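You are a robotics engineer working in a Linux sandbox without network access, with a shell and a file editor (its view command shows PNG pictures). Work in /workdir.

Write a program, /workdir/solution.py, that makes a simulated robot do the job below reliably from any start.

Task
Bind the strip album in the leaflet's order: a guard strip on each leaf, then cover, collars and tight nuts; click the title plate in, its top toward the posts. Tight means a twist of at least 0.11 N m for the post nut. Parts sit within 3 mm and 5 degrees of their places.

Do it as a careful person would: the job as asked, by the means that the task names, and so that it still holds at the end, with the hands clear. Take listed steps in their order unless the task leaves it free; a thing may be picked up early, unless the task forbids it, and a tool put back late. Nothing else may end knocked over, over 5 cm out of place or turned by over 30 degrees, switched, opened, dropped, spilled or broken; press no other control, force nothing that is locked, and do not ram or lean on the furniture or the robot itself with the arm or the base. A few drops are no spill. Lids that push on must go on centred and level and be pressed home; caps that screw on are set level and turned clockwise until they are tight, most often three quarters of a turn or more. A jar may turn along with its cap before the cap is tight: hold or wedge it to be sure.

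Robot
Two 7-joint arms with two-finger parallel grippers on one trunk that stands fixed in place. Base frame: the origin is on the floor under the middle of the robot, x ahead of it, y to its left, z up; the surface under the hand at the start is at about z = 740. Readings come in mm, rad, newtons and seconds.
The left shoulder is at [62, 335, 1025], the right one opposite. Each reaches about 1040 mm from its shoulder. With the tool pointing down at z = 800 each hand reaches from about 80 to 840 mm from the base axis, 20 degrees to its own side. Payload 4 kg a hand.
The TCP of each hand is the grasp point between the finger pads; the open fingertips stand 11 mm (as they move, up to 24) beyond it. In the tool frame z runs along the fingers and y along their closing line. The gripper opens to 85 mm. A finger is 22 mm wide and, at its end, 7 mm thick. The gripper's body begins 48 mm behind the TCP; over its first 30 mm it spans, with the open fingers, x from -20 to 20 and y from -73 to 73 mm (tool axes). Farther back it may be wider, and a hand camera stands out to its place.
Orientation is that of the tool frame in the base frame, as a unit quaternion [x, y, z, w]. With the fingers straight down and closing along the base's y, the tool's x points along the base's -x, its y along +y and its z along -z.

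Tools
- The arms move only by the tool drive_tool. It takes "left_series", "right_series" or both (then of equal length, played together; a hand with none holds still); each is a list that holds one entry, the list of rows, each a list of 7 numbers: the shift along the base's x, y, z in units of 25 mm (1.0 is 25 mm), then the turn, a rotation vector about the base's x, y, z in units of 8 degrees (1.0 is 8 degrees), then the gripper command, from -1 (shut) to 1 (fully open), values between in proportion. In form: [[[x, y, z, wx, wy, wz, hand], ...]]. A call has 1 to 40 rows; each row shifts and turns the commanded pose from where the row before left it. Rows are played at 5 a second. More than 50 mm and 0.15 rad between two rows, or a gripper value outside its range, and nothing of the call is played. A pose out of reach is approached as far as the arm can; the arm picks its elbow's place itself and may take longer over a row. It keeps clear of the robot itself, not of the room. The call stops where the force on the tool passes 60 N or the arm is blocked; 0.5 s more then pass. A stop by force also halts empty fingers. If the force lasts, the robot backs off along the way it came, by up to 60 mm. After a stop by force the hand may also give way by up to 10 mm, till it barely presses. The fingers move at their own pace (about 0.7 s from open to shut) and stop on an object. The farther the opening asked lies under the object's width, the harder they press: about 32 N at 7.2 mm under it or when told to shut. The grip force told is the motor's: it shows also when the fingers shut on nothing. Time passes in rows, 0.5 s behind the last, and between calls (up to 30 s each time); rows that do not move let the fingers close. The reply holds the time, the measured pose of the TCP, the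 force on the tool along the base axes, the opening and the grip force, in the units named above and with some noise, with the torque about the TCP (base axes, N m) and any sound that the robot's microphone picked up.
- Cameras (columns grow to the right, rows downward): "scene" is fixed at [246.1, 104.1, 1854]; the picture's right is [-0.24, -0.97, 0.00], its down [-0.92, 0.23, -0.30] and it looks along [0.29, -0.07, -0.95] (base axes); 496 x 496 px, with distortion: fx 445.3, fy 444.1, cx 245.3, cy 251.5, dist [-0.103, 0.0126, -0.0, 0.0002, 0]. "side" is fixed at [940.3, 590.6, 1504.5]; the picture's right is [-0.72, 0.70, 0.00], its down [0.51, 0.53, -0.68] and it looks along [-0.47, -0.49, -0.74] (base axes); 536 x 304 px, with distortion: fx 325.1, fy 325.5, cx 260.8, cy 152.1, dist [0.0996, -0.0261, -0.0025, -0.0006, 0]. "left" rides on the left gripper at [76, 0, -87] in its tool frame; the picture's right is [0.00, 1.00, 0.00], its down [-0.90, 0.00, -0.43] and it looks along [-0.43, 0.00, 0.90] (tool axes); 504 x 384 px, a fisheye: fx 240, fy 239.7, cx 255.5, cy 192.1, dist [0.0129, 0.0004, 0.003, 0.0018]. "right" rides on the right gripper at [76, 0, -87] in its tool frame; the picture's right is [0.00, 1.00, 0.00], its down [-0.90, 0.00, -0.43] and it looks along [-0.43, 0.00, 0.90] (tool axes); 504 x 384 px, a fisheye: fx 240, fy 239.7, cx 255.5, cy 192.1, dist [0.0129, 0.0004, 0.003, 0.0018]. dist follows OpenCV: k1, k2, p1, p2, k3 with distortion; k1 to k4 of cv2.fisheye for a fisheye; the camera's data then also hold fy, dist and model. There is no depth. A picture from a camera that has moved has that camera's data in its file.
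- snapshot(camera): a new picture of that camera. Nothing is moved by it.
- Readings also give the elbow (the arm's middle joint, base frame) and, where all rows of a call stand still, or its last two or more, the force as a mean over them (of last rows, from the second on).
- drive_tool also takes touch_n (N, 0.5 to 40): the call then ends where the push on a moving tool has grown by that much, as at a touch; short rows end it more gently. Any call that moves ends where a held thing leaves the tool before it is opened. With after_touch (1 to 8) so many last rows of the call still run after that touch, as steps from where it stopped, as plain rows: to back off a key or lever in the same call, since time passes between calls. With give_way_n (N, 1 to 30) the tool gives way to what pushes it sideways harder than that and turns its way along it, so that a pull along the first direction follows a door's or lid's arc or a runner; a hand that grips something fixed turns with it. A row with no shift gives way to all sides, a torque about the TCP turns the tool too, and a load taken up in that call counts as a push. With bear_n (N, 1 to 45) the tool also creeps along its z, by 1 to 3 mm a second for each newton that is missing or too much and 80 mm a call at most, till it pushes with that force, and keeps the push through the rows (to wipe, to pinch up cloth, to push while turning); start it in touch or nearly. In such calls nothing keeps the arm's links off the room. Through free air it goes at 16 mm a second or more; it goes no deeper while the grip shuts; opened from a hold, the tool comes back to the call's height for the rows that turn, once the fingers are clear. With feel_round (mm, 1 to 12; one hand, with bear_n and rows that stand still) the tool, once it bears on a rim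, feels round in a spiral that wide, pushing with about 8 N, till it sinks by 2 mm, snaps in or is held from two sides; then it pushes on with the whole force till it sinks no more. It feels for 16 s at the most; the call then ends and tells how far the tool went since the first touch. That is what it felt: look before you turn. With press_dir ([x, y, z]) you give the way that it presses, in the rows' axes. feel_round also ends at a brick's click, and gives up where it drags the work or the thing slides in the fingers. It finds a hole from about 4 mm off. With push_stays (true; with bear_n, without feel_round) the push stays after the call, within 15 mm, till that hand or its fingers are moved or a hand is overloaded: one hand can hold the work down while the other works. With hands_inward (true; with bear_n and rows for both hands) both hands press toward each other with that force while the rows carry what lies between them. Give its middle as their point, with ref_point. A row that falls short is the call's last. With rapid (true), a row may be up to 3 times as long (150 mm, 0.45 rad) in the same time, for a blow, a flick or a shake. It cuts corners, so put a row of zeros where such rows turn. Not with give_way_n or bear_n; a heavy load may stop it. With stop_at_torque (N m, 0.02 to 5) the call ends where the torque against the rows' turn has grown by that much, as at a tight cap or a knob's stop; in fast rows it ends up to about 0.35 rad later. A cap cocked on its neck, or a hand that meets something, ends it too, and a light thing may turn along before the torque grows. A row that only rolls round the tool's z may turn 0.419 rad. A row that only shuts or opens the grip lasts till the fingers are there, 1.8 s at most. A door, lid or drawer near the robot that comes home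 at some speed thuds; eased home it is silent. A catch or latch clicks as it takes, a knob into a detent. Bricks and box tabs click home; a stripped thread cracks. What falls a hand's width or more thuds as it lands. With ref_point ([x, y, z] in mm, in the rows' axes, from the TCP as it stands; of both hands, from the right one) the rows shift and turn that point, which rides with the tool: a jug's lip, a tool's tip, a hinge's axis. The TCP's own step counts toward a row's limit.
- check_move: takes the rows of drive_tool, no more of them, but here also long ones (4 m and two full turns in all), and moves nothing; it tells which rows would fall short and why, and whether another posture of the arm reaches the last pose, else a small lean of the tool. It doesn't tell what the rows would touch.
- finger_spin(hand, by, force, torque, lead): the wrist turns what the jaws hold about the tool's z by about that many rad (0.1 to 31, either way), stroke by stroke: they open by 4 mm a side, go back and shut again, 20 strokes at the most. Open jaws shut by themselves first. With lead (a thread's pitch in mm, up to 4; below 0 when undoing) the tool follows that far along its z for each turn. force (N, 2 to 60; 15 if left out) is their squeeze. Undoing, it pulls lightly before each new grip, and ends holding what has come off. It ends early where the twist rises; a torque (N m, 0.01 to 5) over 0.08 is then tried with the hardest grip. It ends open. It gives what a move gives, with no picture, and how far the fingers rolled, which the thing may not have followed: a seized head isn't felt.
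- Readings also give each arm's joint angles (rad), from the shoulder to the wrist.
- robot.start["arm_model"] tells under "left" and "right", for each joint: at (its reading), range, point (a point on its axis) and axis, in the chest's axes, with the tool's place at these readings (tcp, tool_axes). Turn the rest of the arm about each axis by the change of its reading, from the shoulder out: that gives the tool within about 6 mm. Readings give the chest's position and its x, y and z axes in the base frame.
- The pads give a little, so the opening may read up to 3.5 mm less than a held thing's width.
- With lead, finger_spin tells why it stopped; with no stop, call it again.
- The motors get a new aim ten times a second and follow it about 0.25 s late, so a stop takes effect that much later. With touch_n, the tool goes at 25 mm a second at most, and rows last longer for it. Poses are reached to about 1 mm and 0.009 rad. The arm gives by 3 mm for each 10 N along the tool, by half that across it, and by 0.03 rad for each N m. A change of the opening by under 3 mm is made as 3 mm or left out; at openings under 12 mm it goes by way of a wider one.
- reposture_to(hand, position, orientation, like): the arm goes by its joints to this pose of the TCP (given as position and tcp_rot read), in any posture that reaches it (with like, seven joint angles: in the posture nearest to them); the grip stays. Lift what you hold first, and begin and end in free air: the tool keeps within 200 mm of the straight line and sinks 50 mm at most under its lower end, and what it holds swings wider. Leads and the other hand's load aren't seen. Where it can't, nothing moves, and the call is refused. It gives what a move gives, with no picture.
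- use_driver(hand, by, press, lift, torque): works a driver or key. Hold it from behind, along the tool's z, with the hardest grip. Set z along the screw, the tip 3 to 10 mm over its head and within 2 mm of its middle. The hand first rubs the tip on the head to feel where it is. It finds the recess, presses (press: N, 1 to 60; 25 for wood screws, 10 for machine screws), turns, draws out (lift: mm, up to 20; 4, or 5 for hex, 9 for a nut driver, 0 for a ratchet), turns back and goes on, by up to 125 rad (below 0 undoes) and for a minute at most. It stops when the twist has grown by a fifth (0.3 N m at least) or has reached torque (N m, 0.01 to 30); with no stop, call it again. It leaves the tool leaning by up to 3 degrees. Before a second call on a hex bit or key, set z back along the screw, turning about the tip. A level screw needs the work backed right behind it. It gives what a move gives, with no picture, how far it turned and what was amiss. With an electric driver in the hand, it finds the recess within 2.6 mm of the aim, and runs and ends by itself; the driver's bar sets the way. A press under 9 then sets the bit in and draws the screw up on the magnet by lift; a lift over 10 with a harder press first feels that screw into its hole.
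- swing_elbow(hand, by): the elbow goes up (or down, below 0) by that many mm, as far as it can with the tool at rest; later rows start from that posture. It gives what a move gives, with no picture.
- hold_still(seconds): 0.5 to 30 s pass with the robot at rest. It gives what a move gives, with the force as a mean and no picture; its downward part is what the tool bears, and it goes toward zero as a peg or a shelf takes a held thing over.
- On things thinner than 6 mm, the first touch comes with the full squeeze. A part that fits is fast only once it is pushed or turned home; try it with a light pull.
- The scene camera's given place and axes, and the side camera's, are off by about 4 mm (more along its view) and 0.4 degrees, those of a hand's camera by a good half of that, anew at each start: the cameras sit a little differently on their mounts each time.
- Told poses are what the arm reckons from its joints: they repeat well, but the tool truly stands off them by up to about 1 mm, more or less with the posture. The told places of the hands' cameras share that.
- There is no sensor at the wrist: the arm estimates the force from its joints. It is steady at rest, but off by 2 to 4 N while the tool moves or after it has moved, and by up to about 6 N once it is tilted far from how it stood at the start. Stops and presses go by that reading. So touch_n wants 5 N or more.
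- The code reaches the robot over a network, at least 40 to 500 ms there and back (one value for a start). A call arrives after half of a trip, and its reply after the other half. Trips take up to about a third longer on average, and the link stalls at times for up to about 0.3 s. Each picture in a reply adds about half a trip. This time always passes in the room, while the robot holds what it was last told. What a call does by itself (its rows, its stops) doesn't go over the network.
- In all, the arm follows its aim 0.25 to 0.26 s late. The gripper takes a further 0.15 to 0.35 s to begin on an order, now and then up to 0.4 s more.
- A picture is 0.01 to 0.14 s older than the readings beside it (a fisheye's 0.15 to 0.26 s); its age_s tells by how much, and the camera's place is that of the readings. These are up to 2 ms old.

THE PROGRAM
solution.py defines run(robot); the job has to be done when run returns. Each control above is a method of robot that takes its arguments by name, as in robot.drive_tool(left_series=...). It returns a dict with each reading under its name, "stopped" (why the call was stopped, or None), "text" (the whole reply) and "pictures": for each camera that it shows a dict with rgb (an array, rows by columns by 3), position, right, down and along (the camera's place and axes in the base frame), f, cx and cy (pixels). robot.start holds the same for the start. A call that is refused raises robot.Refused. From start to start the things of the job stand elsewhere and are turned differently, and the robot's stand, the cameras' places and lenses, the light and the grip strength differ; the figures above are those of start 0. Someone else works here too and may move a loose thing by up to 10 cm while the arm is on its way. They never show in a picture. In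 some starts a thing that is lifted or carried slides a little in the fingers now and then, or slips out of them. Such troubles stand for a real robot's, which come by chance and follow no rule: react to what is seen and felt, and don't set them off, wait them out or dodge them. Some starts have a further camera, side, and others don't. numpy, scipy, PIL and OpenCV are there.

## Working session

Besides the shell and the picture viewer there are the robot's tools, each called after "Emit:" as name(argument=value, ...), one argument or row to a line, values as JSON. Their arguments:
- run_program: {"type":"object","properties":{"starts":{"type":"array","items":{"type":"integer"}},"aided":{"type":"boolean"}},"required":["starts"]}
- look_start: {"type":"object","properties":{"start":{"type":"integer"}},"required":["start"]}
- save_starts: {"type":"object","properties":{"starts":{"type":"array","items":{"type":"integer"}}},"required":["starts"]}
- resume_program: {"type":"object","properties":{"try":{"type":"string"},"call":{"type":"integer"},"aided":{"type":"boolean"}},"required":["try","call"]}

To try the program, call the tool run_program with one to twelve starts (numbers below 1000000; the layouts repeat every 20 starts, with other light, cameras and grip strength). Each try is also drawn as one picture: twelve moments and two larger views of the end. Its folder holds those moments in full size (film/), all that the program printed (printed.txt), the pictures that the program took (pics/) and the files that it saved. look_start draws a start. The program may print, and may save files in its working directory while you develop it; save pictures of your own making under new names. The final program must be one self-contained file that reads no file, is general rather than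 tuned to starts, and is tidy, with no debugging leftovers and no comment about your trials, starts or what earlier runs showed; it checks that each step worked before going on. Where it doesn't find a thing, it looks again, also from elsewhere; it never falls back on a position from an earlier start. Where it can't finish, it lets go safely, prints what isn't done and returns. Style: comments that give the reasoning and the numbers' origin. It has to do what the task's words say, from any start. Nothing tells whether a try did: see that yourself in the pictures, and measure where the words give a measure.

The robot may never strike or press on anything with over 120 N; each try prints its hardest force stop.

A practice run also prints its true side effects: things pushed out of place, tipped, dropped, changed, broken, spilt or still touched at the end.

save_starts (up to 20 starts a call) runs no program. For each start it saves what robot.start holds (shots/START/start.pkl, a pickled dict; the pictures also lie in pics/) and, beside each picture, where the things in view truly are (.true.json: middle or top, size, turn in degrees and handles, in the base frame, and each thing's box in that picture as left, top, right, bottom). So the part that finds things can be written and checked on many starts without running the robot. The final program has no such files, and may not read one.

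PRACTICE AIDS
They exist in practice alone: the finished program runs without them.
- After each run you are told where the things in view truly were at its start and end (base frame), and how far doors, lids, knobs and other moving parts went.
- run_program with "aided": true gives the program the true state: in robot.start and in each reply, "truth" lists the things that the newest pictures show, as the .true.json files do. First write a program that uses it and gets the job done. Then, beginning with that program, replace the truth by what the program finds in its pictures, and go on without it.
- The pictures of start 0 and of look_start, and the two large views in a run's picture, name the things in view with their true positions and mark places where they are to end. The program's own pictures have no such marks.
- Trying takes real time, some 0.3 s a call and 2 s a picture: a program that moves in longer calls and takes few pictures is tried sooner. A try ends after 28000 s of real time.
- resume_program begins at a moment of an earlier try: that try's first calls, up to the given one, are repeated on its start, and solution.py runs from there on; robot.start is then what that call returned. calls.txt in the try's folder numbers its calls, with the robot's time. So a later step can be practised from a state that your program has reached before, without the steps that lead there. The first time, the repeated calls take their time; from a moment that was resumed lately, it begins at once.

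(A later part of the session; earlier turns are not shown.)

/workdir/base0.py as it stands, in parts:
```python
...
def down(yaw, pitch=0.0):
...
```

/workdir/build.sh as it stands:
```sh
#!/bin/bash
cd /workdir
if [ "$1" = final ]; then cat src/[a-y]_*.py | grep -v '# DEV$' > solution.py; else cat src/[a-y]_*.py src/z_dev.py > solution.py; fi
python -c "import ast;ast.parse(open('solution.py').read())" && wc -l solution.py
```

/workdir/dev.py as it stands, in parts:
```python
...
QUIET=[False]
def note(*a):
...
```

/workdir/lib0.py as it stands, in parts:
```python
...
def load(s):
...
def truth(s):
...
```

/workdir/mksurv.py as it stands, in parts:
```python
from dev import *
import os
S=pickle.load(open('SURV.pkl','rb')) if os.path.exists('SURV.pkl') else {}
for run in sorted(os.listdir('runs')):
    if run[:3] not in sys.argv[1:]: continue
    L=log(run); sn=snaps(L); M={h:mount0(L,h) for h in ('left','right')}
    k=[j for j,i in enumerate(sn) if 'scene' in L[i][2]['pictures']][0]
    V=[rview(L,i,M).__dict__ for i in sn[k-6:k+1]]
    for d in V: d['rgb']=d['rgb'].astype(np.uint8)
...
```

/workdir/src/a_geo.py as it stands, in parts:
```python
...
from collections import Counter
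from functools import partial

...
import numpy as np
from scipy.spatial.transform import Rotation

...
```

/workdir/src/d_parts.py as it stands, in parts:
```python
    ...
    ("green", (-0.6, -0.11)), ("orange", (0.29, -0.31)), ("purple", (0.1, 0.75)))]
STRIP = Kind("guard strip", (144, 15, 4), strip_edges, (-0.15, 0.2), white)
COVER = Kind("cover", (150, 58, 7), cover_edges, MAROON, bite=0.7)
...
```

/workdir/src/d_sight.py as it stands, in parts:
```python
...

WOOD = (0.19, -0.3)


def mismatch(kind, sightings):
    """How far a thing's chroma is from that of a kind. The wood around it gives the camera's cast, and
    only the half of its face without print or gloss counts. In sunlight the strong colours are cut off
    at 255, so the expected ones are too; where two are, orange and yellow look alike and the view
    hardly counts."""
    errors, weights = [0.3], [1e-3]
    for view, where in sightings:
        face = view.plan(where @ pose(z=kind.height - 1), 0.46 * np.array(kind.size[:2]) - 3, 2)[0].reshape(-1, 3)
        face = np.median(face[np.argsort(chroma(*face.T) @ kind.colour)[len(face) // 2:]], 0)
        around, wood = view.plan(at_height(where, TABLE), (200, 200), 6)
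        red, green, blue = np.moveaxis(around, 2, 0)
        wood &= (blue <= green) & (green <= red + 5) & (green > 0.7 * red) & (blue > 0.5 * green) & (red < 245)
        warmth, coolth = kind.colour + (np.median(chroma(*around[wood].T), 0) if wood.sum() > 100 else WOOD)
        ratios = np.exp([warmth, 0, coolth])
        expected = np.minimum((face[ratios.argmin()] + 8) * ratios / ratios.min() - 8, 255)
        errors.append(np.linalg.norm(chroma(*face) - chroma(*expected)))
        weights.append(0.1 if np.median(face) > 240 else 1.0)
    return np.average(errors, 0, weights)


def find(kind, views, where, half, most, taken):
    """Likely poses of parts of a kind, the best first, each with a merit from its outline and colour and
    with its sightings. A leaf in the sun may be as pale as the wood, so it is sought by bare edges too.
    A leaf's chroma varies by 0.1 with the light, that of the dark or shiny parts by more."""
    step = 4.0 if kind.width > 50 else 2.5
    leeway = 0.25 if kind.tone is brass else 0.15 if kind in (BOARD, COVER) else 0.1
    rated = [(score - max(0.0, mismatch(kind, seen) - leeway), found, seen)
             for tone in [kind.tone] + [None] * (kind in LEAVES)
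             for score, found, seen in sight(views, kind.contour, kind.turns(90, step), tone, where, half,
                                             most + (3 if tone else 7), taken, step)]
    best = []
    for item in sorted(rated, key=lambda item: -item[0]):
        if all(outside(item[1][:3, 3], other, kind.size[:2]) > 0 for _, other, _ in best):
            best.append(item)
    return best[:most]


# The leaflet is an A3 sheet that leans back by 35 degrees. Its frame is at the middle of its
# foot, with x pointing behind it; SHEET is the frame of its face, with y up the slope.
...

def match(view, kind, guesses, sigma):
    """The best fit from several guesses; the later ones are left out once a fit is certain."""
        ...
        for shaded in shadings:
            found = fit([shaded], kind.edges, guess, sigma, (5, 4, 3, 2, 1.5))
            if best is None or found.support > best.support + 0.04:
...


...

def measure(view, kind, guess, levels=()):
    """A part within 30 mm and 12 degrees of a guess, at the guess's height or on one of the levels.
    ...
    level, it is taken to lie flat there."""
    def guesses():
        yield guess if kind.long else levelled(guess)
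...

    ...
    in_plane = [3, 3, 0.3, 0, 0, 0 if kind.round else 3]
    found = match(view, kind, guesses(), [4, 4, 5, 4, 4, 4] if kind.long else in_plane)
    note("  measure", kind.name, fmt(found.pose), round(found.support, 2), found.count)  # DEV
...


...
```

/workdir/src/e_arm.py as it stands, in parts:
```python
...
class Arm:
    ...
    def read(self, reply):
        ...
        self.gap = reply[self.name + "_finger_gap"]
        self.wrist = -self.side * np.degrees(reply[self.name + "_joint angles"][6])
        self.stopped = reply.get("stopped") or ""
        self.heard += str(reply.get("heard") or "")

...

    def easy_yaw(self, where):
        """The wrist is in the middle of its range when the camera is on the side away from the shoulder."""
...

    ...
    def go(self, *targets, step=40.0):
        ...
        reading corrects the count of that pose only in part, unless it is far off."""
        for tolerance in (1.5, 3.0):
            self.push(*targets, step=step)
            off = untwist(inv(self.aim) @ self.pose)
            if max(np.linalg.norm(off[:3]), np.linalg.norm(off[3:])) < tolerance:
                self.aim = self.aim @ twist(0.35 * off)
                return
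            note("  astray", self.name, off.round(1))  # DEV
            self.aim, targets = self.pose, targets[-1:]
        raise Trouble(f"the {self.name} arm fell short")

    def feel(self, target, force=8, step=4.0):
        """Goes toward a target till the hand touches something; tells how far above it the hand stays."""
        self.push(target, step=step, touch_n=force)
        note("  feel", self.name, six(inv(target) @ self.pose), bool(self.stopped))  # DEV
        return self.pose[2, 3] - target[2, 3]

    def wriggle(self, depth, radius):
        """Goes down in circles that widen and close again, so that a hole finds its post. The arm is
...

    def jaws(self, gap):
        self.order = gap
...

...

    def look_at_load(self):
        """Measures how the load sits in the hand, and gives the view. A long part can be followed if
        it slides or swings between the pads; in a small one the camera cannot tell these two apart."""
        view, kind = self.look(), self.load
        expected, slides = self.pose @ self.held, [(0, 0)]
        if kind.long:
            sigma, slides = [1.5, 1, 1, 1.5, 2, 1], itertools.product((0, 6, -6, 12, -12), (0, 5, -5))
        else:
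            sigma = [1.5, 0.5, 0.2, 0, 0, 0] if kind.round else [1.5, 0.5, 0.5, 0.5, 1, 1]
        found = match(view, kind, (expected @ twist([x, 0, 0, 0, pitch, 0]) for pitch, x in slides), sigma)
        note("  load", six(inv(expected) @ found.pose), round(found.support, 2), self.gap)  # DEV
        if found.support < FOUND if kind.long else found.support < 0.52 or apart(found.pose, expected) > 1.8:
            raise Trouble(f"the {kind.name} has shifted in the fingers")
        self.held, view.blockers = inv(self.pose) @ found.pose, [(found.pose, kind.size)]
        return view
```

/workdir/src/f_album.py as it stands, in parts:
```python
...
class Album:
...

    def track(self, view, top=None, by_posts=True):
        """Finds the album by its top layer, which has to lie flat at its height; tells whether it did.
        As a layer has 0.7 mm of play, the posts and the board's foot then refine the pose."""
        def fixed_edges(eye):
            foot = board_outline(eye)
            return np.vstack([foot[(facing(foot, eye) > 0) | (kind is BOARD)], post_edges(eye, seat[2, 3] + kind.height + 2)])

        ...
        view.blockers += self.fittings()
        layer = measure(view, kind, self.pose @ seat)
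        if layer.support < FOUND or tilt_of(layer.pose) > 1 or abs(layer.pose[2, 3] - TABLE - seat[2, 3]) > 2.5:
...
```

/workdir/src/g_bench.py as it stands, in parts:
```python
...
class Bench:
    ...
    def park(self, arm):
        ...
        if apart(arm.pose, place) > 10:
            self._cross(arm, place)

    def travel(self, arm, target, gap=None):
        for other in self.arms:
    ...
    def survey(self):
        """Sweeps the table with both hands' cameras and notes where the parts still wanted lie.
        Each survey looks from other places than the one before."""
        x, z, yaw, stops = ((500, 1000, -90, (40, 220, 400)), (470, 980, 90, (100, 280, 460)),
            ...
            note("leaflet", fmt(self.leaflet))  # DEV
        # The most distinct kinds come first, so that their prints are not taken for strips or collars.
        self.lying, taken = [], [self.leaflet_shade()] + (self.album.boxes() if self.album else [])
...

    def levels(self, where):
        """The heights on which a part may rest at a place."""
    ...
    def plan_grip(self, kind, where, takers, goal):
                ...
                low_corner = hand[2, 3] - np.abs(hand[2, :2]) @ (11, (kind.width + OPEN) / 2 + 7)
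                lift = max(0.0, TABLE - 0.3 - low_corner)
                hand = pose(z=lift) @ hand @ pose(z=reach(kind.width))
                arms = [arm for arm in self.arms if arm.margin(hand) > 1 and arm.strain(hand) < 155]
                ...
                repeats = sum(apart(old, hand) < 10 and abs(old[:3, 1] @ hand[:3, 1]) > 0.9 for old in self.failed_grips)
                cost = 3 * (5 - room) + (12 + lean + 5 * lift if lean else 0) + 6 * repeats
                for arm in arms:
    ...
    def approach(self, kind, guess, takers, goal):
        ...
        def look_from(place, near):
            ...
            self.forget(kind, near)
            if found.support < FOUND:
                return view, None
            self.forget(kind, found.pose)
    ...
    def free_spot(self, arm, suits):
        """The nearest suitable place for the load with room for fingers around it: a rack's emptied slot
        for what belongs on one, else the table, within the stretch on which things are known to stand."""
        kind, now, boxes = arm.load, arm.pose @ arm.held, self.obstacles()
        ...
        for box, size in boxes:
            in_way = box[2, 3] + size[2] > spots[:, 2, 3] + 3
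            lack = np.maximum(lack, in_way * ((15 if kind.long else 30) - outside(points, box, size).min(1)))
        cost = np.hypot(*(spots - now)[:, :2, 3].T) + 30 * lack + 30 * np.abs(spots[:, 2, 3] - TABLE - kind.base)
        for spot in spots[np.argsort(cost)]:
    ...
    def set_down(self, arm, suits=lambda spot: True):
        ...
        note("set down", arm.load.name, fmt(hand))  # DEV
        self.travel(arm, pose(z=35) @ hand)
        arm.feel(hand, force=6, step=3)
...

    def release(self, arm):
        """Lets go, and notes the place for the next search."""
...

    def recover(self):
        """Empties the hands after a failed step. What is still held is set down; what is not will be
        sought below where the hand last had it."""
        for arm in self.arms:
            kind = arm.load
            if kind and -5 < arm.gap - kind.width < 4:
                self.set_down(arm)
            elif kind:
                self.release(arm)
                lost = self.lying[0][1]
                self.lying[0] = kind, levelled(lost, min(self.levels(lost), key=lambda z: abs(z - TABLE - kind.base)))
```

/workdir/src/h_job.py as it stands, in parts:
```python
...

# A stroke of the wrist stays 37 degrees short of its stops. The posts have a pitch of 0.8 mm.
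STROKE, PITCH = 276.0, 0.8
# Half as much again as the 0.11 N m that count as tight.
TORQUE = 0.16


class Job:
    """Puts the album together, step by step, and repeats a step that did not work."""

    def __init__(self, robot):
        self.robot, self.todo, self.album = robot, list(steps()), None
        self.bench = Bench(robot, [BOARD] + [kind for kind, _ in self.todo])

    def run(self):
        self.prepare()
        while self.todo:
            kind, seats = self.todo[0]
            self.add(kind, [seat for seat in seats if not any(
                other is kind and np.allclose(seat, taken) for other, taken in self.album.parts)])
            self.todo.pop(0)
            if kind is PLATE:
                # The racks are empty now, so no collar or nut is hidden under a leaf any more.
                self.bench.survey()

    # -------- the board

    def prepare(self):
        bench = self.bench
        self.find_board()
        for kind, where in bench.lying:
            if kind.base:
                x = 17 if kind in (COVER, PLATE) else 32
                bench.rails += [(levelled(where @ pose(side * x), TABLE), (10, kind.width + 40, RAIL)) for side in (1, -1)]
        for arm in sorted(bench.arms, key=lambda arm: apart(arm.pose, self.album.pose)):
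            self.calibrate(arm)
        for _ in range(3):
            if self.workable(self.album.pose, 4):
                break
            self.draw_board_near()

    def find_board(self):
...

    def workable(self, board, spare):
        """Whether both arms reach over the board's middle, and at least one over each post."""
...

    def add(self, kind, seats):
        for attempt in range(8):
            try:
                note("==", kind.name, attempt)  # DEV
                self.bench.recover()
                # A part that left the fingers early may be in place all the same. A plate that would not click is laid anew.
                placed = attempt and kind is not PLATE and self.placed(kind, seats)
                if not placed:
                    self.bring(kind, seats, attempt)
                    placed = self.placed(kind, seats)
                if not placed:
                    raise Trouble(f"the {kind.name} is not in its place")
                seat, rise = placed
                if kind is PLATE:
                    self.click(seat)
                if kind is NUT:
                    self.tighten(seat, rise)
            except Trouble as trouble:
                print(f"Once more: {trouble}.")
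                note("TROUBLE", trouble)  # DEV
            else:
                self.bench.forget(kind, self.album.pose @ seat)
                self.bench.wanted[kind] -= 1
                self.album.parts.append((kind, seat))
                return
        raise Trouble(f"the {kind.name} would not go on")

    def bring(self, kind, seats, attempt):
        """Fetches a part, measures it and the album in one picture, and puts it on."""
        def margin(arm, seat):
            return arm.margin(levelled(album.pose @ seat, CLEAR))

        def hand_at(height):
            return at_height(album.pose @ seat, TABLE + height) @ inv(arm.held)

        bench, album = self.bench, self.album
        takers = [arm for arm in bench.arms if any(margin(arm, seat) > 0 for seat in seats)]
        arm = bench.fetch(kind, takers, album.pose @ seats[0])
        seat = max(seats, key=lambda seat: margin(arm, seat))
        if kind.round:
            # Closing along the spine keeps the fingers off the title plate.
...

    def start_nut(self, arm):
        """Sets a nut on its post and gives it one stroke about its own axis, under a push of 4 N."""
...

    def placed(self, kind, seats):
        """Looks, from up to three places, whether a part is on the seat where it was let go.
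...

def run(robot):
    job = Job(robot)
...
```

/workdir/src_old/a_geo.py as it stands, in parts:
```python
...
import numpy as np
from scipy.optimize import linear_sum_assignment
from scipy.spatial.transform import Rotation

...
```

```bash
cd /workdir && rm -rf src_014 && cp -r src src_014 && python - <<'E'
import re
def sub(f,a,b):
    s=open('src/'+f).read(); assert s.count(a)==1,(f,a,s.count(a)); open('src/'+f,'w').write(s.replace(a,b))
def between(f,a,b,new):
    s=open('src/'+f).read(); i=s.index(a); j=s.index(b,i) if b else len(s); open('src/'+f,'w').write(s[:i]+new+s[j:])

sub('a_geo.py','from scipy.spatial','from scipy.optimize import linear_sum_assignment\nfrom scipy.spatial')
sub('d_parts.py','''STRIP = Kind(''','''HUES = dict(zip(LEAVES, (45, 216, 3, 130, 25, 268)))
STRIP = Kind(''')

between('d_sight.py','WOOD = (0.19','# The leaflet is an A3','''WOOD = (0.19, -0.3)


def mismatch(kind, sightings):
    """How far a thing's chroma is from that of a kind. The wood around it gives the camera's cast, and
    only the half of its face without gloss counts. In sunlight the strong colours are cut off at 255,
    so the expected ones are too; where two are, the view hardly counts."""
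    errors, weights = [0.3], [1e-3]
    for view, where in sightings:
        face = view.plan(where @ pose(z=kind.height - 1), 0.46 * np.array(kind.size[:2]) - 3, 2)[0].reshape(-1, 3)
        face = np.median(face[np.argsort(chroma(*face.T) @ kind.colour)[len(face) // 2:]], 0)
        around, wood = view.plan(at_height(where, TABLE), (200, 200), 6)
        red, green, blue = np.moveaxis(around, 2, 0)
        wood &= (blue <= green) & (green <= red + 5) & (green > 0.7 * red) & (blue > 0.5 * green) & (red < 245)
        warmth, coolth = kind.colour + (np.median(chroma(*around[wood].T), 0) if wood.sum() > 100 else WOOD)
        ratios = np.exp([warmth, 0, coolth])
        expected = np.minimum((face[ratios.argmin()] + 8) * ratios / ratios.min() - 8, 255)
        errors.append(np.linalg.norm(chroma(*face) - chroma(*expected)))
        weights.append(0.1 if np.median(face) > 240 else 1.0)
    return np.average(errors, 0, weights)


def find(kind, views, where, half, most, taken):
    """Likely poses of parts of a kind, the best first, each with a merit from its outline and colour.
    A matt part's chroma varies by 0.1 with the light, that of the dark or shiny ones by more."""
    step = 4.0 if kind.width > 50 else 2.5
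    leeway = 0.25 if kind.tone is brass else 0.15 if kind in (BOARD, COVER) else 0.1
    finds = sight(views, kind.contour, kind.turns(90, step), kind.tone, where, half, most + 3, taken, step)
    rated = [(score - max(0.0, mismatch(kind, seen) - leeway), found) for score, found, seen in finds]
    return sorted(rated, key=lambda item: -item[0])[:most]


def tint(view, leaf):
    """The saturation and hue of the half of a leaf's face that is without print. Sunlight pales
    orange and yellow from a saturation of 0.68 and lifts their hue toward 60; this is undone."""
    face = view.plan(leaf @ pose(z=5), (66, 24), 2)[0].reshape(-1, 3)
    face = np.median(face[np.argsort(face.min(1) / (face.max(1) + 1))[:len(face) // 2]], 0)
    hue, saturation, _ = cv2.cvtColor(face[None, None], cv2.COLOR_RGB2HSV)[0, 0]
    return saturation, hue * np.sqrt(min(1.0, saturation / 0.68)) if hue < 70 else hue


def find_leaves(kinds, views, where, half, taken):
    """Leaves as pairs of kind and pose. One in the sun may be as pale as the wood, so they are told
    by their outline and print, which two views must bear out. The colours are then dealt out among
    them, each leaf's hue coming from the view in which it is the least washed out."""
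    model, leaves, hues = kinds[0], [], []
    finds = [found for tone in [kind.tone for kind in kinds] + [white] for found in sight(
        views, model.contour, model.turns(90, 4), tone, where, half, 8 if tone is white else 3, taken, 4)]
    for _, rough, seen in sorted(finds, key=lambda found: -found[0]):
        if all(outside(rough[:3, 3], leaf, model.size[:2]) > 0 for leaf in leaves):
            fits = [(view, match(view, model, [p, p @ FLIP], [4, 4, 3, 2, 2, 3])) for view, p in seen]
            tints = [tint(view, found.pose) for view, found in fits if found.support > FOUND]
            if len(tints) >= 2:
                leaves.append(rough)
                hues.append(max(tints)[1])
                note("  leaf", fmt(rough), sorted(round(float(f.support), 2) for _, f in fits)[-2], np.round(max(tints), 2))  # DEV
    errors = np.abs(wrap(np.subtract.outer([HUES[kind] for kind in kinds], hues)))
    return [(kinds[i], leaves[j]) for i, j in zip(*linear_sum_assignment(np.minimum(errors, 40) ** 2)) if errors[i, j] < 35]


''')
sub('d_sight.py','''def match(view, kind, guesses, sigma):''','''def match(view, kind, guesses, sigma, edges=None):''')
sub('d_sight.py','fit([shaded], kind.edges, guess','fit([shaded], edges or kind.edges, guess')
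between('d_sight.py','def measure(','    def guesses','''def measure(view, kind, guess, levels=(), lies_flat=False):
    """A part within 30 mm and 12 degrees of a guess, at the guess's height or on one of the levels.
    Only a long part's size tells its height and tilt, unless it is known to lie flat; where these
    are within their noise of a level, it is taken to lie flat there."""
''')
sub('d_sight.py','[4, 4, 5, 4, 4, 4] if kind.long else in_plane','[4, 4, 5, 4, 4, 4] if kind.long and not lies_flat else in_plane')

# arm
sub('e_arm.py','''        self.wrist = -self.side * np.degrees(reply[self.name + "_joint angles"][6])
''','''        self.joints = reply[self.name + "_joint angles"]
        self.wrist = -self.side * np.degrees(self.joints[6])
''')
sub('e_arm.py','''    def easy_yaw(''','''    def untwist_shoulder(self):
        """A shoulder that is wound half round reaches the same poses only as far as its stop. With the
        upper arm upright, as it is when parked, it unwinds while the hand stays nearly still."""
        if self.joints[1] < 0 or abs(self.joints[2]) > 1.5:
            tool = self.pose @ DOWN
            self.read(self.robot.reposture_to(
                hand=self.name, position=tool[:3, 3].tolist(), like=[-0.65, 0.1, 0.0, 2.1, 0.0, 1.0, 0.65],
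                orientation=Rotation.from_matrix(tool[:3, :3]).as_quat().tolist()))
            note("untwisted", self.name, self.joints, six(inv(self.aim) @ self.pose))  # DEV
            self.aim = self.pose

    def easy_yaw(''')
between('e_arm.py','        for tolerance in (1.5, 3.0):','    def feel','''        for tolerance in (1.5, 3.0):
            self.push(*targets, step=step)
            off = untwist(inv(self.aim) @ self.pose)
            error = max(np.linalg.norm(off[:3]), np.linalg.norm(off[3:]))
            if error < tolerance:
                self.aim = self.aim @ twist(0.35 * off)
                return
            note("  astray", self.name, off.round(1))  # DEV
            if error > 12:
                # More than the count can be off: something holds the hand back, so the push is taken off.
                self.push(self.pose)
                break
            self.aim, targets = self.pose, targets[-1:]
        self.aim = self.pose
        raise Trouble(f"the {self.name} arm fell short")

''')
sub('e_arm.py','''    def jaws(''','''    def ease(self):
        """Takes the downward push off without lifting the hand."""
        self.push(at_height(self.aim, self.pose[2, 3]))

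    def jaws(''')
between('e_arm.py','    def look_at_load',None,'''    def look_at_load(self):
        """Measures how the load sits in the hand, and gives the view. A long part can be followed if
        it slides or swings between the pads; in a small one the camera cannot tell these two apart.
        The near wall of a brass part mirrors what is below it, so only its far edges count."""
        def far_edges(eye):
            edges = kind.edges(eye)
            return edges[facing(edges, eye) < 0.15]

        view, kind = self.look(), self.load
        expected = self.pose @ self.held
        if kind.long:
            slides = (twist([x, 0, 0, 0, pitch, 0]) for pitch in (0, 6, -6, 12, -12) for x in (0, 5, -5))
            found = match(view, kind, (expected @ slide for slide in slides), [1.5, 1, 1, 1.5, 2, 1])
            sure = found.support > FOUND
        else:
            found = match(view, kind, [expected], [1.5, 0.3, 0, 0, 0, 0], far_edges if kind.tone is brass else None)
            sure = found.support > (0.6 if kind is PLATE else 0.45) and apart(found.pose, expected) < 2.2
        note("  load", six(inv(expected) @ found.pose), round(found.support, 2), self.gap)  # DEV
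        if not sure:
            raise Trouble(f"the {kind.name} has shifted in the fingers")
        self.held, view.blockers = inv(self.pose) @ found.pose, [(found.pose, kind.size)]
        return view
''')

# album
between('f_album.py','    def track','        def fixed_edges','''    def track(self, view, top=None, by_posts=True):
        """Finds the album by its top layer, or by a new top, which has to prove to lie flat at its height.
        As a layer has 0.7 mm of play, the posts and the board's foot then refine the pose. Tells whether
        the album was found."""
''')
sub('f_album.py','measure(view, kind, self.pose @ seat)','measure(view, kind, self.pose @ seat, lies_flat=top is None)')
sub('f_album.py','''    def track(''','''    def on_post(self, where):
        return min(apart(self.pose @ pose(*post), where) for post in POSTS) < 8

    def track(''')

# bench
sub('g_bench.py','''            self._cross(arm, place)
''','''            self._cross(arm, place)
            arm.untwist_shoulder()
''')
sub('g_bench.py','''        Each survey looks from other places than the one before."""''','''        Gives the less likely places as well. Each survey looks from elsewhere than the one before."""''')
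between('g_bench.py','        # The most distinct kinds come first','    def levels','''        # The large kinds come first, so that their prints are not taken for strips or collars.
        taken = [self.leaflet_shade()] + (self.album.boxes() if self.album else [])
        middle, half = pose(570, 0, TABLE), (330, 510)
        leaves = [kind for kind in LEAVES if self.wanted[kind]]
        self.lying, doubtful = leaves and find_leaves(leaves, views, middle @ pose(z=RAIL), half, taken), []
        for kind in (BOARD, COVER, STRIP, PLATE, COLLAR, NUT):
            if self.wanted[kind]:
                finds = find(kind, views, middle @ pose(z=kind.base), half, self.wanted[kind] + 2,
                             taken + [(where, other.size) for other, where in self.lying])
                for rank, (merit, where) in enumerate(finds):
                    (self.lying if merit > 0.5 and rank < self.wanted[kind] else doubtful).append((kind, where))
                note("survey", kind.name, [(round(float(m), 2), fmt(w)) for m, w in finds])  # DEV
        # What is hard to reach is left till last, when there are emptied slots to set it down on.
        self.lying.sort(key=lambda part: all(arm.margin(levelled(part[1], TABLE + 30)) < 5 for arm in self.arms))
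        return doubtful

    def look_around(self, kind, spot):
        """Places within 140 mm of a spot where a part may lie: on the table, on a rack or on the album."""
        arm, views = self.nearest_arm(spot), []
        above = pose(*spot[:2, 3], 940, arm.easy_yaw(spot))
        for offset in ((10, -70), (90, 0), (10, 70)):
            self.travel(arm, self.in_front(above @ pose(*offset)), gap=85)
            views.append(arm.look())
        taken = [(where, np.minimum(other.size, 30)) for other, where in self.lying if other is not kind]
        taken.append(self.leaflet_shade())
        areas = [(pose(*spot[:2, 3], TABLE + kind.base), (140, 140))]
        if self.album:
            taken += [] if kind.long else self.album.fittings()
            areas.append((self.album.pose @ pose(z=self.album.height()), (140, 140) if kind.long else (80, 35)))
        if kind in LEAVES:
            kinds = [other for other in LEAVES if other is kind or self.wanted[other]]
            return [where for area in areas for other, where in find_leaves(kinds, views, *area, taken) if other is kind]
        finds = sorted((f for area in areas for f in find(kind, views, *area, 2, taken)), key=lambda f: -f[0])
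        note("around", kind.name, [(round(float(m), 2), fmt(w)) for m, w in finds])  # DEV
        return [where for merit, where in finds[:3] if merit > 0.45]

    def guesses(self, kind):
        """Where a part may lie: where it was last seen, then near there, then anywhere on the table."""
        for last_seen in self.known(kind)[:1]:
            yield last_seen
            yield from self.look_around(kind, last_seen)
        self.survey()
        yield from self.known(kind)
        doubtful = self.survey()
        yield from self.known(kind) + [where for other, where in doubtful if other is kind]

''')
sub('g_bench.py','''                lift = max(0.0, TABLE - 0.3 - low_corner)
''','''                # A leaning hand goes lower, as far as the table allows, to give its higher finger the full bite.
                lift = max(-abs(hand[2, 1]) * kind.width / 2, TABLE - 0.3 - low_corner)
''')
sub('g_bench.py','12 + lean + 5 * lift if','12 + lean + 5 * max(0.0, lift) if')
sub('g_bench.py','''            if found.support < FOUND:
                return view, None''','''            # A nut on a post may be screwed on, and lifting it would lift the album.
            if found.support < FOUND or (kind is NUT and self.album.on_post(on_level(view, kind, found.pose, TABLE + 61))):
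                return view, None''')
sub('g_bench.py','''        """The nearest suitable place for the load with room for fingers around it: a rack's emptied slot
        for what belongs on one, else the table, within the stretch on which things are known to stand."""''','''        """The nearest suitable place for the load with room for the fingers around it, and beside tall
        things for their links too: a rack's emptied slot for what belongs on one, else the table, within
        the stretch on which things are known to stand."""''')
between('g_bench.py','            in_way = box','        cost = np.hypot','''            rise = box[2, 3] + size[2] - spots[:, 2, 3]
            room = np.where(rise > 30, 65, 15 if kind.long else 30)
            lack = np.maximum(lack, (rise > 3) * (room - outside(points, box, size).min(1)) / room)
''')
sub('g_bench.py','+ 30 * lack +','+ 900 * lack +')
between('g_bench.py','        self.travel(arm, pose(z=35) @ hand)','    def release','''        self.travel(arm, at_height(hand, CLEAR))
        self.lower(arm, hand)

    def lower(self, arm, hand):
        arm.feel(hand, force=6, step=3)
        self.release(arm)

''')
E
grep -n "def _cross" -A8 src/g_bench.py
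```

```text
39:    def _cross(self, arm, target):
40-        """Up, across and down. A load is carried no higher than it takes to pass 10 mm above the posts."""
41-        height = TABLE + POST_TOP + 10 + max(reach(arm.gap), -arm.held[2, 3]) if arm.load else CLEAR
42-        start, end = (at_height(t, max(height, t[2, 3])) for t in (arm.aim, target))
43-        near = apart(start, end) < 8 and abs(wrap(yaw_of(start) - yaw_of(end))) < 8
44-        way = [] if near else [start, self.in_front(start), self.in_front(end), end]
45-        arm.go(*way, target, step=30 if arm.load else 45)
46-
47-    def park(self, arm):
```

```bash
cd /workdir && cat > ed.py <<'E'
def sub(f,a,b):
    s=open('src/'+f).read(); assert s.count(a)==1,(f,a,s.count(a)); open('src/'+f,'w').write(s.replace(a,b))
def between(f,a,b,new):
    s=open('src/'+f).read(); i=s.index(a); j=s.index(b,i) if b else len(s); open('src/'+f,'w').write(s[:i]+new+s[j:])
E
python - <<'E'
from ed import *
between('g_bench.py','        """Up, across and down. A load','        near = apart','''        """Up, across and down."""
        start, end = (at_height(t, max(arm.safe_height(), t[2, 3])) for t in (arm.aim, target))
''')
sub('g_bench.py','self.travel(arm, at_height(hand, CLEAR))','self.travel(arm, at_height(hand, arm.safe_height()))')
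sub('e_arm.py','''    def easy_yaw(''','''    def safe_height(self):
        """A load is carried no higher than it takes to pass 10 mm above the posts."""
        return TABLE + POST_TOP + 10 + max(reach(self.gap), -self.held[2, 3]) if self.load else CLEAR

    def easy_yaw(''')

between('h_job.py','# A stroke of the wrist','    def workable','''# A stroke of the wrist stays 37 degrees short of its stops. The posts have a pitch of 0.8 mm.
STROKE = 276.0
LEAD = 0.8 * STROKE / 360


def persist(times, action, *arguments):
    """Repeats an action till it works; the last trouble is passed on."""
    for _ in range(times - 1):
        try:
            return action(*arguments)
        except Trouble as trouble:
            print(f"Once more: {trouble}.")
            note("TROUBLE", trouble)  # DEV
    return action(*arguments)


class Job:
    """Puts the album together, step by step. seat is where the part of the present step was last put."""

    def __init__(self, robot):
        self.todo, self.album, self.seat = list(steps()), None, None
        self.bench = Bench(robot, [BOARD] + [kind for kind, _ in self.todo])

    def run(self):
        self.prepare()
        while self.todo:
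            kind, seats = self.todo[0]
            taken = [seat for other, seat in self.album.parts if other is kind and kind.round]
            persist(12, self.add, kind, [seat for seat in seats if all(apart(seat, t) > 1 for t in taken)])
            self.todo.pop(0)
            if kind is PLATE:
                # The racks are empty now, so no collar or nut is hidden under a leaf any more.
                persist(3, self.bench.survey)

    # -------- the board

    def prepare(self):
        bench = self.bench
        persist(4, self.find_board)
        for kind, where in bench.lying:
            if kind.base:
                x = 17 if kind in (COVER, PLATE) else 32
                bench.rails += [(levelled(where @ pose(side * x), TABLE), (10, kind.width + 40, RAIL)) for side in (1, -1)]
        for arm in sorted(bench.arms, key=lambda arm: apart(arm.pose, self.album.pose)):
            persist(4, self.calibrate, arm)
        for _ in range(3):
            if self.workable(self.album.pose, 4):
                break
            self.draw_board_near()

    def find_board(self):
        """From afar the board and the cover look alike; close up, the posts and the recess tell them apart."""
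        bench = self.bench
        doubtful = [where for kind, where in bench.survey() if kind is COVER]
        for slab in sorted(bench.known(BOARD) + bench.known(COVER), key=lambda where: abs(where[1, 3])) + doubtful:
            view = bench.view_of(slab, TABLE + 125)
            board, cover = (measure(view, kind, at_height(slab, TABLE + kind.base)) for kind in (BOARD, COVER))
            if board.support > max(FOUND, cover.support):
                bench.lying = [(COVER if k is BOARD else k, where) for k, where in bench.lying if where is not slab]
                self.album = bench.album = Album(levelled(board.pose, TABLE))
                bench.wanted[BOARD] = 0
                return
        raise Trouble("the back board is not to be seen")

    def calibrate(self, arm):
        """A camera sits up to 6 mm off its told place, and a hole allows 1.3. Views of the board from
        all sides give both the camera's mount and the board's pose: first by the outline alone, which
        cannot be mistaken from far off, then with the posts."""
        album, views = self.album, []
        for above in sorted((album.pose @ pose(0, 0, 125, yaw) for yaw in range(0, 360, 90)), key=arm.winding):
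            if arm.strain(above) < 150:
                self.bench.travel(arm, above, gap=85)
                views.append(arm.look())
        guess = levelled(measure(views[-1], BOARD, album.pose).pose, TABLE)
        rough = fit(views, board_outline, guess, [5, 5, 0.3, 0, 0, 5], (16, 12, 8, 5), [4, 4, 3, 0, 0, 0.3])
        for view in views:
            view.pose = view.pose @ rough.fix
        fine = max((fit(views, board_edges, where, [5, 5, 0.3, 0, 0, 5], (6, 5, 4, 3, 2, 1.5), [2, 2, 3, 0.3, 0.3, 0.3])
                    for where in (rough.pose, rough.pose @ FLIP)), key=lambda found: found.support)
        note("calibrate", arm.name, fmt(fine.pose), round(fine.support, 2), six(rough.fix @ fine.fix))  # DEV
        if fine.support < 0.5:
            album.pose = levelled((self.bench.look_around(BOARD, album.pose) + [album.pose])[0], TABLE)
            raise Trouble(f"the {arm.name} camera does not show the board clearly")
        arm.mount, album.pose = arm.mount @ rough.fix @ fine.fix, levelled(fine.pose, TABLE)
        note("mount", arm.name, arm.mount.tolist())  # DEV

''')
between('h_job.py','    def add(','    def start_nut','''    def add(self, kind, seats):
        bench, rise = self.bench, None
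        note("==", kind.name, 0)  # DEV
        # A part that left the fingers early may be in place all the same. A plate is always laid anew.
        if not bench.recover() and self.seat is not None and kind is not PLATE:
            rise = self.inspect(kind)
        if rise is None:
            self.seat = None
            self.put_on(self.bring(kind, seats))
            rise = self.inspect(kind)
        if rise is None:
            raise Trouble(f"the {kind.name} is not in its place")
        if kind is PLATE:
            self.click()
        bench.forget(kind, self.album.pose @ self.seat)
        if kind is NUT:
            self.tighten(rise)
        bench.wanted[kind] -= 1
        self.album.parts.append((kind, self.seat))
        self.seat = None

    def hand_at(self, arm, seat, height):
        """The hand's pose that has its load over a seat, at a height above the table."""
        return at_height(self.album.pose @ seat, TABLE + height) @ inv(arm.held)

    def bring(self, kind, seats):
        """Fetches a part, chooses its seat, and measures it and the album in one picture. Gives the arm."""
        def margin(arm, seat):
            return arm.margin(levelled(album.pose @ seat, CLEAR))

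        bench, album = self.bench, self.album
        takers = [arm for arm in bench.arms if any(margin(arm, seat) > 0 for seat in seats)]
        arm = bench.fetch(kind, takers, album.pose @ seats[0])
        seat = max(seats, key=lambda seat: margin(arm, seat))
        if kind.round:
            # Closing along the spine keeps the fingers off the title plate.
            seat = min((seat @ pose(yaw=yaw) for yaw in (90, -90)), key=lambda s: arm.strain(album.pose @ s))
        # The load waits beside its seat, so that the camera sees the posts past it.
        above = self.hand_at(arm, seat, POST_TOP + 12)
        if kind.long:
            sides = [pose(*(y - seat[1, 3]) * album.pose[:3, 1]) @ above for y in (-85, 105)]
            bench.travel(arm, min(sides, key=lambda t: np.linalg.norm(t[:3, 3] - arm.shoulder)))
        else:
            bench.travel(arm, above @ pose(30))
        if not album.track(arm.look_at_load(), by_posts=kind is not PLATE):
            bench.set_down(arm)
            self.find_album()
            raise Trouble("the album was not where it had been")
        self.seat = seat
        return arm

    def put_on(self, arm):
        kind, seat = arm.load, self.seat
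        if kind is NUT:
            seat = seat @ pose(yaw=STROKE / 2 - arm.winding(self.album.pose @ seat))
        hand_at = partial(self.hand_at, arm, seat)
        entry = self.album.height() if kind is PLATE else POST_TOP
        arm.go(hand_at(POST_TOP + 12), hand_at(entry + 5), step=20)
        view = arm.look_at_load()
        if kind is PLATE:
            self.album.track(view, by_posts=False)
        arm.go(hand_at(entry + 2.5))
        if kind is PLATE:
            self.lay_in(arm, hand_at(seat[2, 3]))
        elif kind is NUT:
            self.start_nut(arm)
        else:
            self.enter(arm, hand_at)
            self.slide_down(arm, hand_at(seat[2, 3]))
        self.bench.release(arm)

    def enter(self, arm, hand_at):
        """Lowers a part over the posts' tips, where a hole has 1.3 mm of play. A part caught at one end
        swings between the pads before the wrist feels anything, so the entry is checked by eye."""
        arm.push(hand_at(60), step=2)
        for radius in (1.2, 1.8, None):
            arm.look_at_load()
            part = arm.pose @ arm.held
            note("  entered", round(part[2, 3] + 50 * abs(part[2, 0]) - TABLE, 1))  # DEV
            if part[2, 3] + 50 * abs(part[2, 0]) < TABLE + 63:
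                return
            if radius is None or tilt_of(part) > 3:
                raise Trouble(f"the {arm.load.name} caught on a post")
            arm.push(hand_at(POST_TOP + 1))
            arm.wriggle(POST_TOP + 1 - 60, radius)

    def slide_down(self, arm, home):
        """Works a part past the shoulder below the posts' threads, where the play is 0.7 mm. The
        fingertips stay 1.5 mm above the stack; a part that they reach under slides down the rest."""
        end = max(home[2, 3], TABLE + self.album.height() + 1.5 + reach(arm.gap))
        for radius in (0.8, 1.1, 1.4, 1.7, 2.0):
            arm.wriggle(5, radius)
            if arm.feel(at_height(arm.aim, end), step=3) < 3:
                return
            arm.ease()
        raise Trouble(f"the {arm.load.name} sticks on the posts")

    def lay_in(self, arm, home):
        """The plate sinks into its recess till the catches stop it, and the hand then stays up to 2.4 mm
        above home; on the rim it stays 3.9 mm or more."""
        for radius in (0.8, 1.3, 1.8, None):
            if arm.feel(pose(z=-9) @ home, force=6, step=1) < 9 + 3.2:
                return
            if radius:
                arm.wriggle(5, radius)
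                arm.ease()
        raise Trouble("the title plate stays on the rim of its recess")

''')
between('h_job.py','    def placed(','def run(robot)','''    def inspect(self, kind):
        """How far a part stands above the seat where it was put, or None if three looks do not show it there."""
        for offset in ((0, 0), (0, -50), (0, 50)):
            view = self.bench.view_of(self.album.pose @ self.seat @ pose(*offset))
            rise = self.layer_rise(view, kind) if kind.long else self.fitting_rise(view, kind)
            if rise is not None and (rise < 3 or kind is NUT):
                return rise
        return None

    def layer_rise(self, view, kind):
        """A layer is flat on the stack or does not count. Leaves that follow each other are 100 degrees
        of hue apart, so the hue tells the new one from the one below."""
        if kind in LEAVES and abs(wrap(tint(view, self.album.pose @ self.seat)[1] - HUES[kind])) > 50:
            return None
        return 0.0 if self.album.track(view, (kind, self.seat)) else None

    def fitting_rise(self, view, kind):
        """A small part's height shows as parallax against the album, since its post or its recess keeps
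        it from moving sideways."""
        view.blockers = [(self.album.pose @ self.seat, np.add(kind.size, (0, 0, 5)))]
        if not self.album.track(view, by_posts=kind is not PLATE):
            self.find_album()
            return None
        view.blockers, home = [], self.album.pose @ self.seat
        found = match(view, kind, (home @ pose(z=z) for z in (0, 3, 6)), [0.3, 0.3, 4, 0, 0, 0 if kind.round else 1])
        note("  rise", kind.name, six(inv(home) @ found.pose), round(found.support, 2))  # DEV
        return found.pose[2, 3] - home[2, 3] if found.support > 0.5 and apart(found.pose, home) < 2.5 else None

    def click(self):
        """Presses the plate with shut fingertips. Its catches take at 22 N; the arm yields 1 mm for each 1.2 N.
        A plate that bears nearly twice that force at its full depth is in, even if the click went unheard."""
        plate = self.album.pose @ self.seat
        top = plate @ pose(z=PLATE.height + reach(0))
        arm = self.bench.nearest_arm(top)
        if self.bench.title_lead(arm, plate) < -0.17:
            raise Trouble("the title is upside down")
        top, arm.heard = max((top, top @ FLIP), key=lambda t: t[:3, 1] @ arm.pose[:3, 1]), ""
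        for force in (30, 40):
            self.bench.travel(arm, pose(z=7) @ top, gap=0)
            proud = arm.feel(pose(z=-force) @ top, force=force, step=1.3) - force
            note("  click", arm.heard)  # DEV
            if "snap" in arm.heard or "click" in arm.heard:
                return
        if abs(proud) > 1.5:
            raise Trouble("the title plate did not click")

    def tighten(self, rise):
        """Turns a nut in strokes of the wrist till the hardest grip slips on it, and then slips at once in
        a fresh stroke. That grip passes on 0.13 to 0.19 N m, more than the 0.11 that count as tight.
        The nut's height is known to 1.2 mm; above that, light strokes let it centre itself in the hand."""
        nut = self.album.pose @ self.seat
        arm, free = self.bench.nearest_arm(nut), min(5, int((rise - 1.2) / LEAD))
        home = pose(*apply(nut, (NUT.bite + reach(NUT.width)) * UP), arm.easy_yaw(nut) + STROKE / 2)
        self.bench.travel(arm, home @ pose(z=rise + 15), gap=30)
        if arm.feel(home @ pose(z=rise)) > 3:
            raise Trouble("the fingers do not pass the nut")
        slipped = False
        for count in range(12):
            hand = home @ pose(z=max(0.0, rise - count * LEAD))
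            arm.go(hand)
            if count < free:
                arm.jaws(NUT.width - 3.5)
                arm.push(hand @ pose(z=-3), hand @ pose(0, 0, -3, -STROKE), hand @ pose(0, 0, -LEAD, -STROKE))
                arm.jaws(30)
                continue
            quarters = self.hard_stroke(arm, hand)
            if slipped and quarters == 0:
                rise = self.inspect(NUT)
                if rise is None or rise > 2.8:
                    raise Trouble("the nut is not down on its collar")
                return
            slipped = quarters < 4
        raise Trouble("the nut does not get tight")

    def hard_stroke(self, arm, hand):
        """Turns a nut with the hardest grip while bearing on it with 10 N, which keeps the album from
        turning along. Pads that slip round the nut slip down it too: the hand then sinks 3 mm in a
        quarter of the stroke, against 0.15 with the thread. Tells how many quarters the nut followed."""
        arm.jaws(0)
        if abs(arm.gap - NUT.width) > 4:
            arm.jaws(30)
            raise Trouble("the fingers did not close on the nut")
        arm.push(hand @ pose(z=-7))
        quarters = 0
        while quarters < 4:
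            level = arm.pose[2, 3]
            arm.push(hand @ pose(0, 0, -7, -STROKE * (quarters + 1) / 4))
            note("  quarter", quarters, round(level - arm.pose[2, 3], 1), six(inv(arm.aim) @ arm.pose), R.last[arm.name + "_force"], R.last[arm.name + "_ft_torque"][2], R.last[arm.name + "_gripper_force"], arm.heard[-30:])  # DEV
            if level - arm.pose[2, 3] > 1.5:
                break
            quarters += 1
        arm.ease()
        arm.jaws(30)
        return quarters

    def leave(self):
        """Sets down what is still held, if need be right below the hand, and takes the hands away."""
        def clear(arm):
            if arm.load:
                self.bench.lower(arm, at_height(arm.aim, TABLE + reach(arm.gap)))
            self.bench.park(arm)

        for action in (self.bench.recover, *(partial(clear, arm) for arm in self.bench.arms)):
            try:
                persist(3, action)
            except Trouble as trouble:
                print(f"While clearing away: {trouble}.")


''')
between('g_bench.py','    def recover',None,'''    def recover(self):
        """Empties the hands after a failed step. What is still held is set down, and then the answer is
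        yes; what is not will be sought below where the hand last had it."""
        for arm in self.arms:
            kind = arm.load
            if kind and -5 < arm.gap - kind.width < 4:
                self.set_down(arm)
                return True
            if kind:
                self.release(arm)
                lost = self.lying[0][1]
                self.lying[0] = kind, levelled(lost, min(self.levels(lost), key=lambda z: abs(z - TABLE - kind.base)))
        return False
''')
sub('e_arm.py','''            self.read(self.robot.reposture_to(
                hand=self.name, position=tool[:3, 3].tolist(), like=[-0.65, 0.1, 0.0, 2.1, 0.0, 1.0, 0.65],
                orientation=Rotation.from_matrix(tool[:3, :3]).as_quat().tolist()))
''','''            with suppress(self.robot.Refused):
                self.read(self.robot.reposture_to(
                    hand=self.name, position=tool[:3, 3].tolist(), like=[-0.65, 0.1, 0.0, 2.1, 0.0, 1.0, 0.65],
                    orientation=Rotation.from_matrix(tool[:3, :3]).as_quat().tolist()))
''')
sub('a_geo.py','from functools','from contextlib import suppress\nfrom functools')
E
./build.sh; rm -rf runs/020_start151.bak; mv runs/020_start151 runs/x020_start151; python mksurv.py 020; cat > t29.py <<'E'
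from dev import *
from multiprocessing import Pool
def mk(d):
    v=View.__new__(View); v.__dict__=dict(d,rgb=d['rgb'].astype(np.float32)); return v
S=pickle.load(open('SURV.pkl','rb'))
def truths(s): 
    out=[]
    for k in sorted(map(int,os.listdir('shots'))):
        if k%20==s%20: out+=truth(k)
    return out
NM={BOARD:('back','cover'),COVER:('back','cover'),STRIP:('strip',),PLATE:('plate',),COLLAR:('collar',),NUT:('nut',)}
def one(run):
    V=[mk(d) for d in S[run][0]]; tr=truths(int(run[9:])); QUIET[0]=True
    lf=find_leaflet(V); taken=[(lf@pose(145),(300,430))]; out=run[9:]+' '+fmt(lf)
    def err(w,names): return min([np.hypot(*(w[:2,3]-t['centre'][:2])) for t in tr if any(n in t['name'] for n in names)]+[999])
    F=find_leaves(LEAVES,V,pose(570,0,750),(330,510),taken)
    out+=' '+''.join(k.name[0]+('' if err(w,[k.name.split()[0]+' album'])<15 else '!') for k,w in F); taken+=[(w,k.size) for k,w in F]
    for K,n in ((BOARD,1),(COVER,1),(STRIP,6),(PLATE,1),(COLLAR,2),(NUT,2)):
        f=find(K,V,pose(570,0,740+K.base),(330,510),n+2,taken); taken+=[(w,K.size) for m,w in f[:n] if m>0.5]
        out+=' | '+K.name.split()[-1][:2]+''.join(' %.2f%s'%(m,'' if err(w,NM[K])<20 else '!') if K not in (PLATE,NUT) else ' %.2f(%.0f,%.0f)'%(m,*w[:2,3]) for m,w in f[max(0,n-2):n+1])
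    return out
cv2.setNumThreads(1)
with Pool(2) as p:
    for o in p.imap(one,sorted([r for r in S if len(sys.argv)<2 or r[:3] in sys.argv or r[9:] in sys.argv],key=lambda r:int(r[9:])%20)): print(o,flush=True)
E
time python t29.py
```

```text
1688 solution.py
0 [736.00 -28.00 740.00 yaw 4.50 tilt 0.00] ybrgop | bo 0.91 0.88 | co 0.89 0.49! | st 0.93 0.92 0.58! | pl 0.91(412,-375) 0.62(578,-98) | co 0.94 0.92 0.61! | nu 0.87(462,-85) 0.71(670,248) 0.65(595,-252)
1 [752.00 -28.00 740.00 yaw 3.00 tilt 0.00] ybrgop | bo 0.87 0.85 | co 0.85 0.43! | st 0.94 0.92 0.62! | pl 0.90(420,-438) 0.55(680,-182) | co 0.95 0.93 0.55! | nu 0.94(385,-32) 0.78(670,198) 0.58(670,-338)
2 [740.00 -36.00 740.00 yaw -10.50 tilt 0.00] ybrgop | bo 0.85 0.84 | co 0.84 0.52! | st 0.93 0.92 0.60! | pl 0.89(475,-392) 0.57(585,-232) | co 0.96 0.95 0.58! | nu 0.92(420,20) 0.73(602,245) 0.68(595,222)
3 [592.00 20.00 740.00 yaw -4.50 tilt 0.00] ybrgop | bo 0.76 0.70 | co 0.65 0.45! | st 0.93 0.91 0.66! | pl 0.92(530,-335) 0.76(522,-130) | co 0.94 0.91 0.47! | nu 0.96(412,0) 0.95(382,-48) 0.72(415,-20)
4 [704.00 48.00 740.00 yaw 15.00 tilt 0.00] ybrgop | bo 0.82 0.68 | co 0.69 0.46! | st 0.94 0.94 0.74! | pl 0.89(562,-345) 0.55(575,-372) | co 0.95 0.91 0.53! | nu 0.93(432,82) 0.89(612,-60) 0.85(828,-155)
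5 [636.00 12.00 740.00 yaw -9.00 tilt 0.00] ybrgop | bo 0.83 0.80 | co 0.79 0.42! | st 0.92 0.90 0.56! | pl 0.91(448,-352) 0.72(455,-60) | co 0.93 0.44! 0.43! | nu 0.95(385,-285) 0.89(545,145) 0.71(438,-385)
6 [804.00 24.00 740.00 yaw -15.00 tilt 0.00] ybrgop | bo 0.90 0.84 | co 0.86 0.54! | st 0.92 0.91 0.61! | pl 0.78(665,-315) 0.63(642,-82) | co 0.95 0.94 0.57! | nu 0.94(405,122) 0.93(458,40) 0.54(668,-342)
146 [808.00 44.00 740.00 yaw -15.00 tilt 0.00] ybrgop | bo 0.85 0.82 | co 0.78 0.48! | st 0.93 0.92 0.59! | pl 0.88(662,-312) 0.69(640,-82) | co 0.95 0.95 0.63! | nu 0.94(402,125) 0.94(455,40) 0.68(450,20)
7 [680.00 -4.00 740.00 yaw 15.00 tilt 0.00] ybrgop | bo 0.73 0.70 | co 0.71 0.42! | st 0.91 0.86 0.59! | pl 0.89(495,-395) 0.73(560,-88) | co 0.91 0.91 0.59! | nu 0.94(325,-38) 0.94(562,10) 0.68(555,-88)
8 [768.00 32.00 740.00 yaw 3.00 tilt 0.00] ybrgop | bo 0.87 0.78 | co 0.81 0.42! | st 0.93 0.93 0.59! | pl 0.66(588,-60) 0.63(690,-290) | co 0.95 0.92 0.53! | nu 0.87(680,-105) 0.75(745,348) 0.62(708,-255)
148 [556.00 212.00 740.00 yaw -1.50 tilt 0.00] ybro | bo 0.73 0.53! | co 0.77 0.49! | st 0.77 0.73 0.69! | pl 0.85(810,-90) 0.61(585,-60) | co 0.95 0.53! 0.48! | nu 0.81(862,-188) 0.79(670,-105) 0.75(882,125)
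109 [676.00 236.00 740.00 yaw 7.50 tilt 0.00] ybrgop | bo 0.88 0.84 | co 0.81 0.52! | st 0.93 0.92 0.67! | pl 0.90(465,-278) 0.66(568,-180) | co 0.93 0.92 0.87! | nu 0.91(350,105) 0.77(775,-22) 0.74(742,15)
10 [644.00 -36.00 740.00 yaw -3.00 tilt 0.00] ybrgop | bo 0.87 0.83 | co 0.84 0.45! | st 0.93 0.93 0.57! | pl 0.90(390,-328) 0.69(512,-212) | co 0.95 0.93 0.50! | nu 0.82(555,45) 0.78(578,345) 0.70(555,65)
171 [756.00 64.00 740.00 yaw -13.50 tilt 0.00] ybrgop | bo 0.88 0.87 | co 0.85 0.60! | st 0.91 0.90 0.61! | pl 0.89(385,-335) 0.40(412,-305) | co 0.95 0.94 0.54! | nu 0.78(538,15) 0.77(692,-228) 0.67(375,-370)
12 [824.00 60.00 740.00 yaw -0.00 tilt 0.00] ybrgop | bo 0.80 0.54 | co 0.57 0.49! | st 0.92 0.91 0.65! | pl 0.58(700,-375) 0.53(690,-280) | co 0.95 0.89 0.78 | nu 0.86(510,15) 0.83(550,58) 0.80(518,-5)
112 [828.00 56.00 740.00 yaw -0.00 tilt 0.00] ybrgop | bo 0.85 0.62 | co 0.67 0.45! | st 0.93 0.93 0.58! | pl 0.56(702,-390) 0.27(585,132) | co 0.95 0.90 0.58! | nu 0.90(515,2) 0.84(552,55) 0.58(548,75)
152 [832.00 52.00 740.00 yaw -0.00 tilt 0.00] ybrgop | bo 0.82 0.64 | co 0.63 0.39! | st 0.93 0.92 0.61! | pl 0.51(698,-390) 0.27(588,188) | co 0.95 0.91 0.79 | nu 0.88(518,12) 0.83(552,70) 0.82(520,-8)
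172 [824.00 60.00 740.00 yaw -0.00 tilt 0.00] ybrgop | bo 0.85 0.74 | co 0.73 0.46! | st 0.91 0.90 0.61! | pl 0.54(690,-280) 0.53(675,-128) | co 0.95 0.92 0.53! | nu 0.87(518,0) 0.84(552,52) 0.75(698,-372)
15 [816.00 44.00 740.00 yaw -3.00 tilt 0.00] ybrgop | bo 0.88 0.85 | co 0.84 0.51! | st 0.92 0.92 0.58! | pl 0.90(512,-388) 0.55(698,-55) | co 0.95 0.93 0.55! | nu 0.71(728,58) 0.66(760,-245) 0.65(490,-380)
155 [812.00 32.00 740.00 yaw -3.00 tilt 0.00] ybrgop | bo 0.89 0.85 | co 0.77 0.47! | st 0.88 0.87 0.46! | pl 0.90(510,-388) 0.51(520,-362) | co 0.96 0.91 0.57! | nu 0.71(730,58) 0.66(758,-235) 0.66(735,-65)
175 [820.00 20.00 740.00 yaw -3.00 tilt 0.00] ybrgop | bo 0.84 0.84 | co 0.81 0.43! | st 0.90 0.82 0.55! | pl 0.90(510,-392) 0.73(700,-62) | co 0.95 0.94 0.59! | nu 0.85(762,-245) 0.79(728,62) 0.60(738,-70)
116 [748.00 -56.00 740.00 yaw -1.50 tilt 0.00] ybrgop | bo 0.87 0.85 | co 0.86 0.44! | st 0.94 0.94 0.60! | pl 0.87(532,-442) 0.64(678,-188) | co 0.96 0.95 0.60! | nu 0.89(492,-52) 0.83(728,232) 0.69(490,-32)
176 [744.00 -68.00 740.00 yaw -1.50 tilt 0.00] ybrgop | bo 0.90 0.86 | co 0.85 0.46! | st 0.92 0.83 0.57! | pl 0.89(528,-440) 0.60(675,-182) | co 0.96 0.96 0.60! | nu 0.86(490,-42) 0.77(725,218) 0.67(485,-62)
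18 [684.00 -48.00 740.00 yaw -1.50 tilt 0.00] ybrgop | bo 0.88 0.87 | co 0.86 0.56! | st 0.94 0.93 0.60! | pl 0.88(410,-462) 0.71(602,-188) | co 0.95 0.95 0.67! | nu 0.79(580,-72) 0.78(760,175) 0.63(578,-52)
real	5m56.786s
user	11m8.052s
sys	0m6.839s
```

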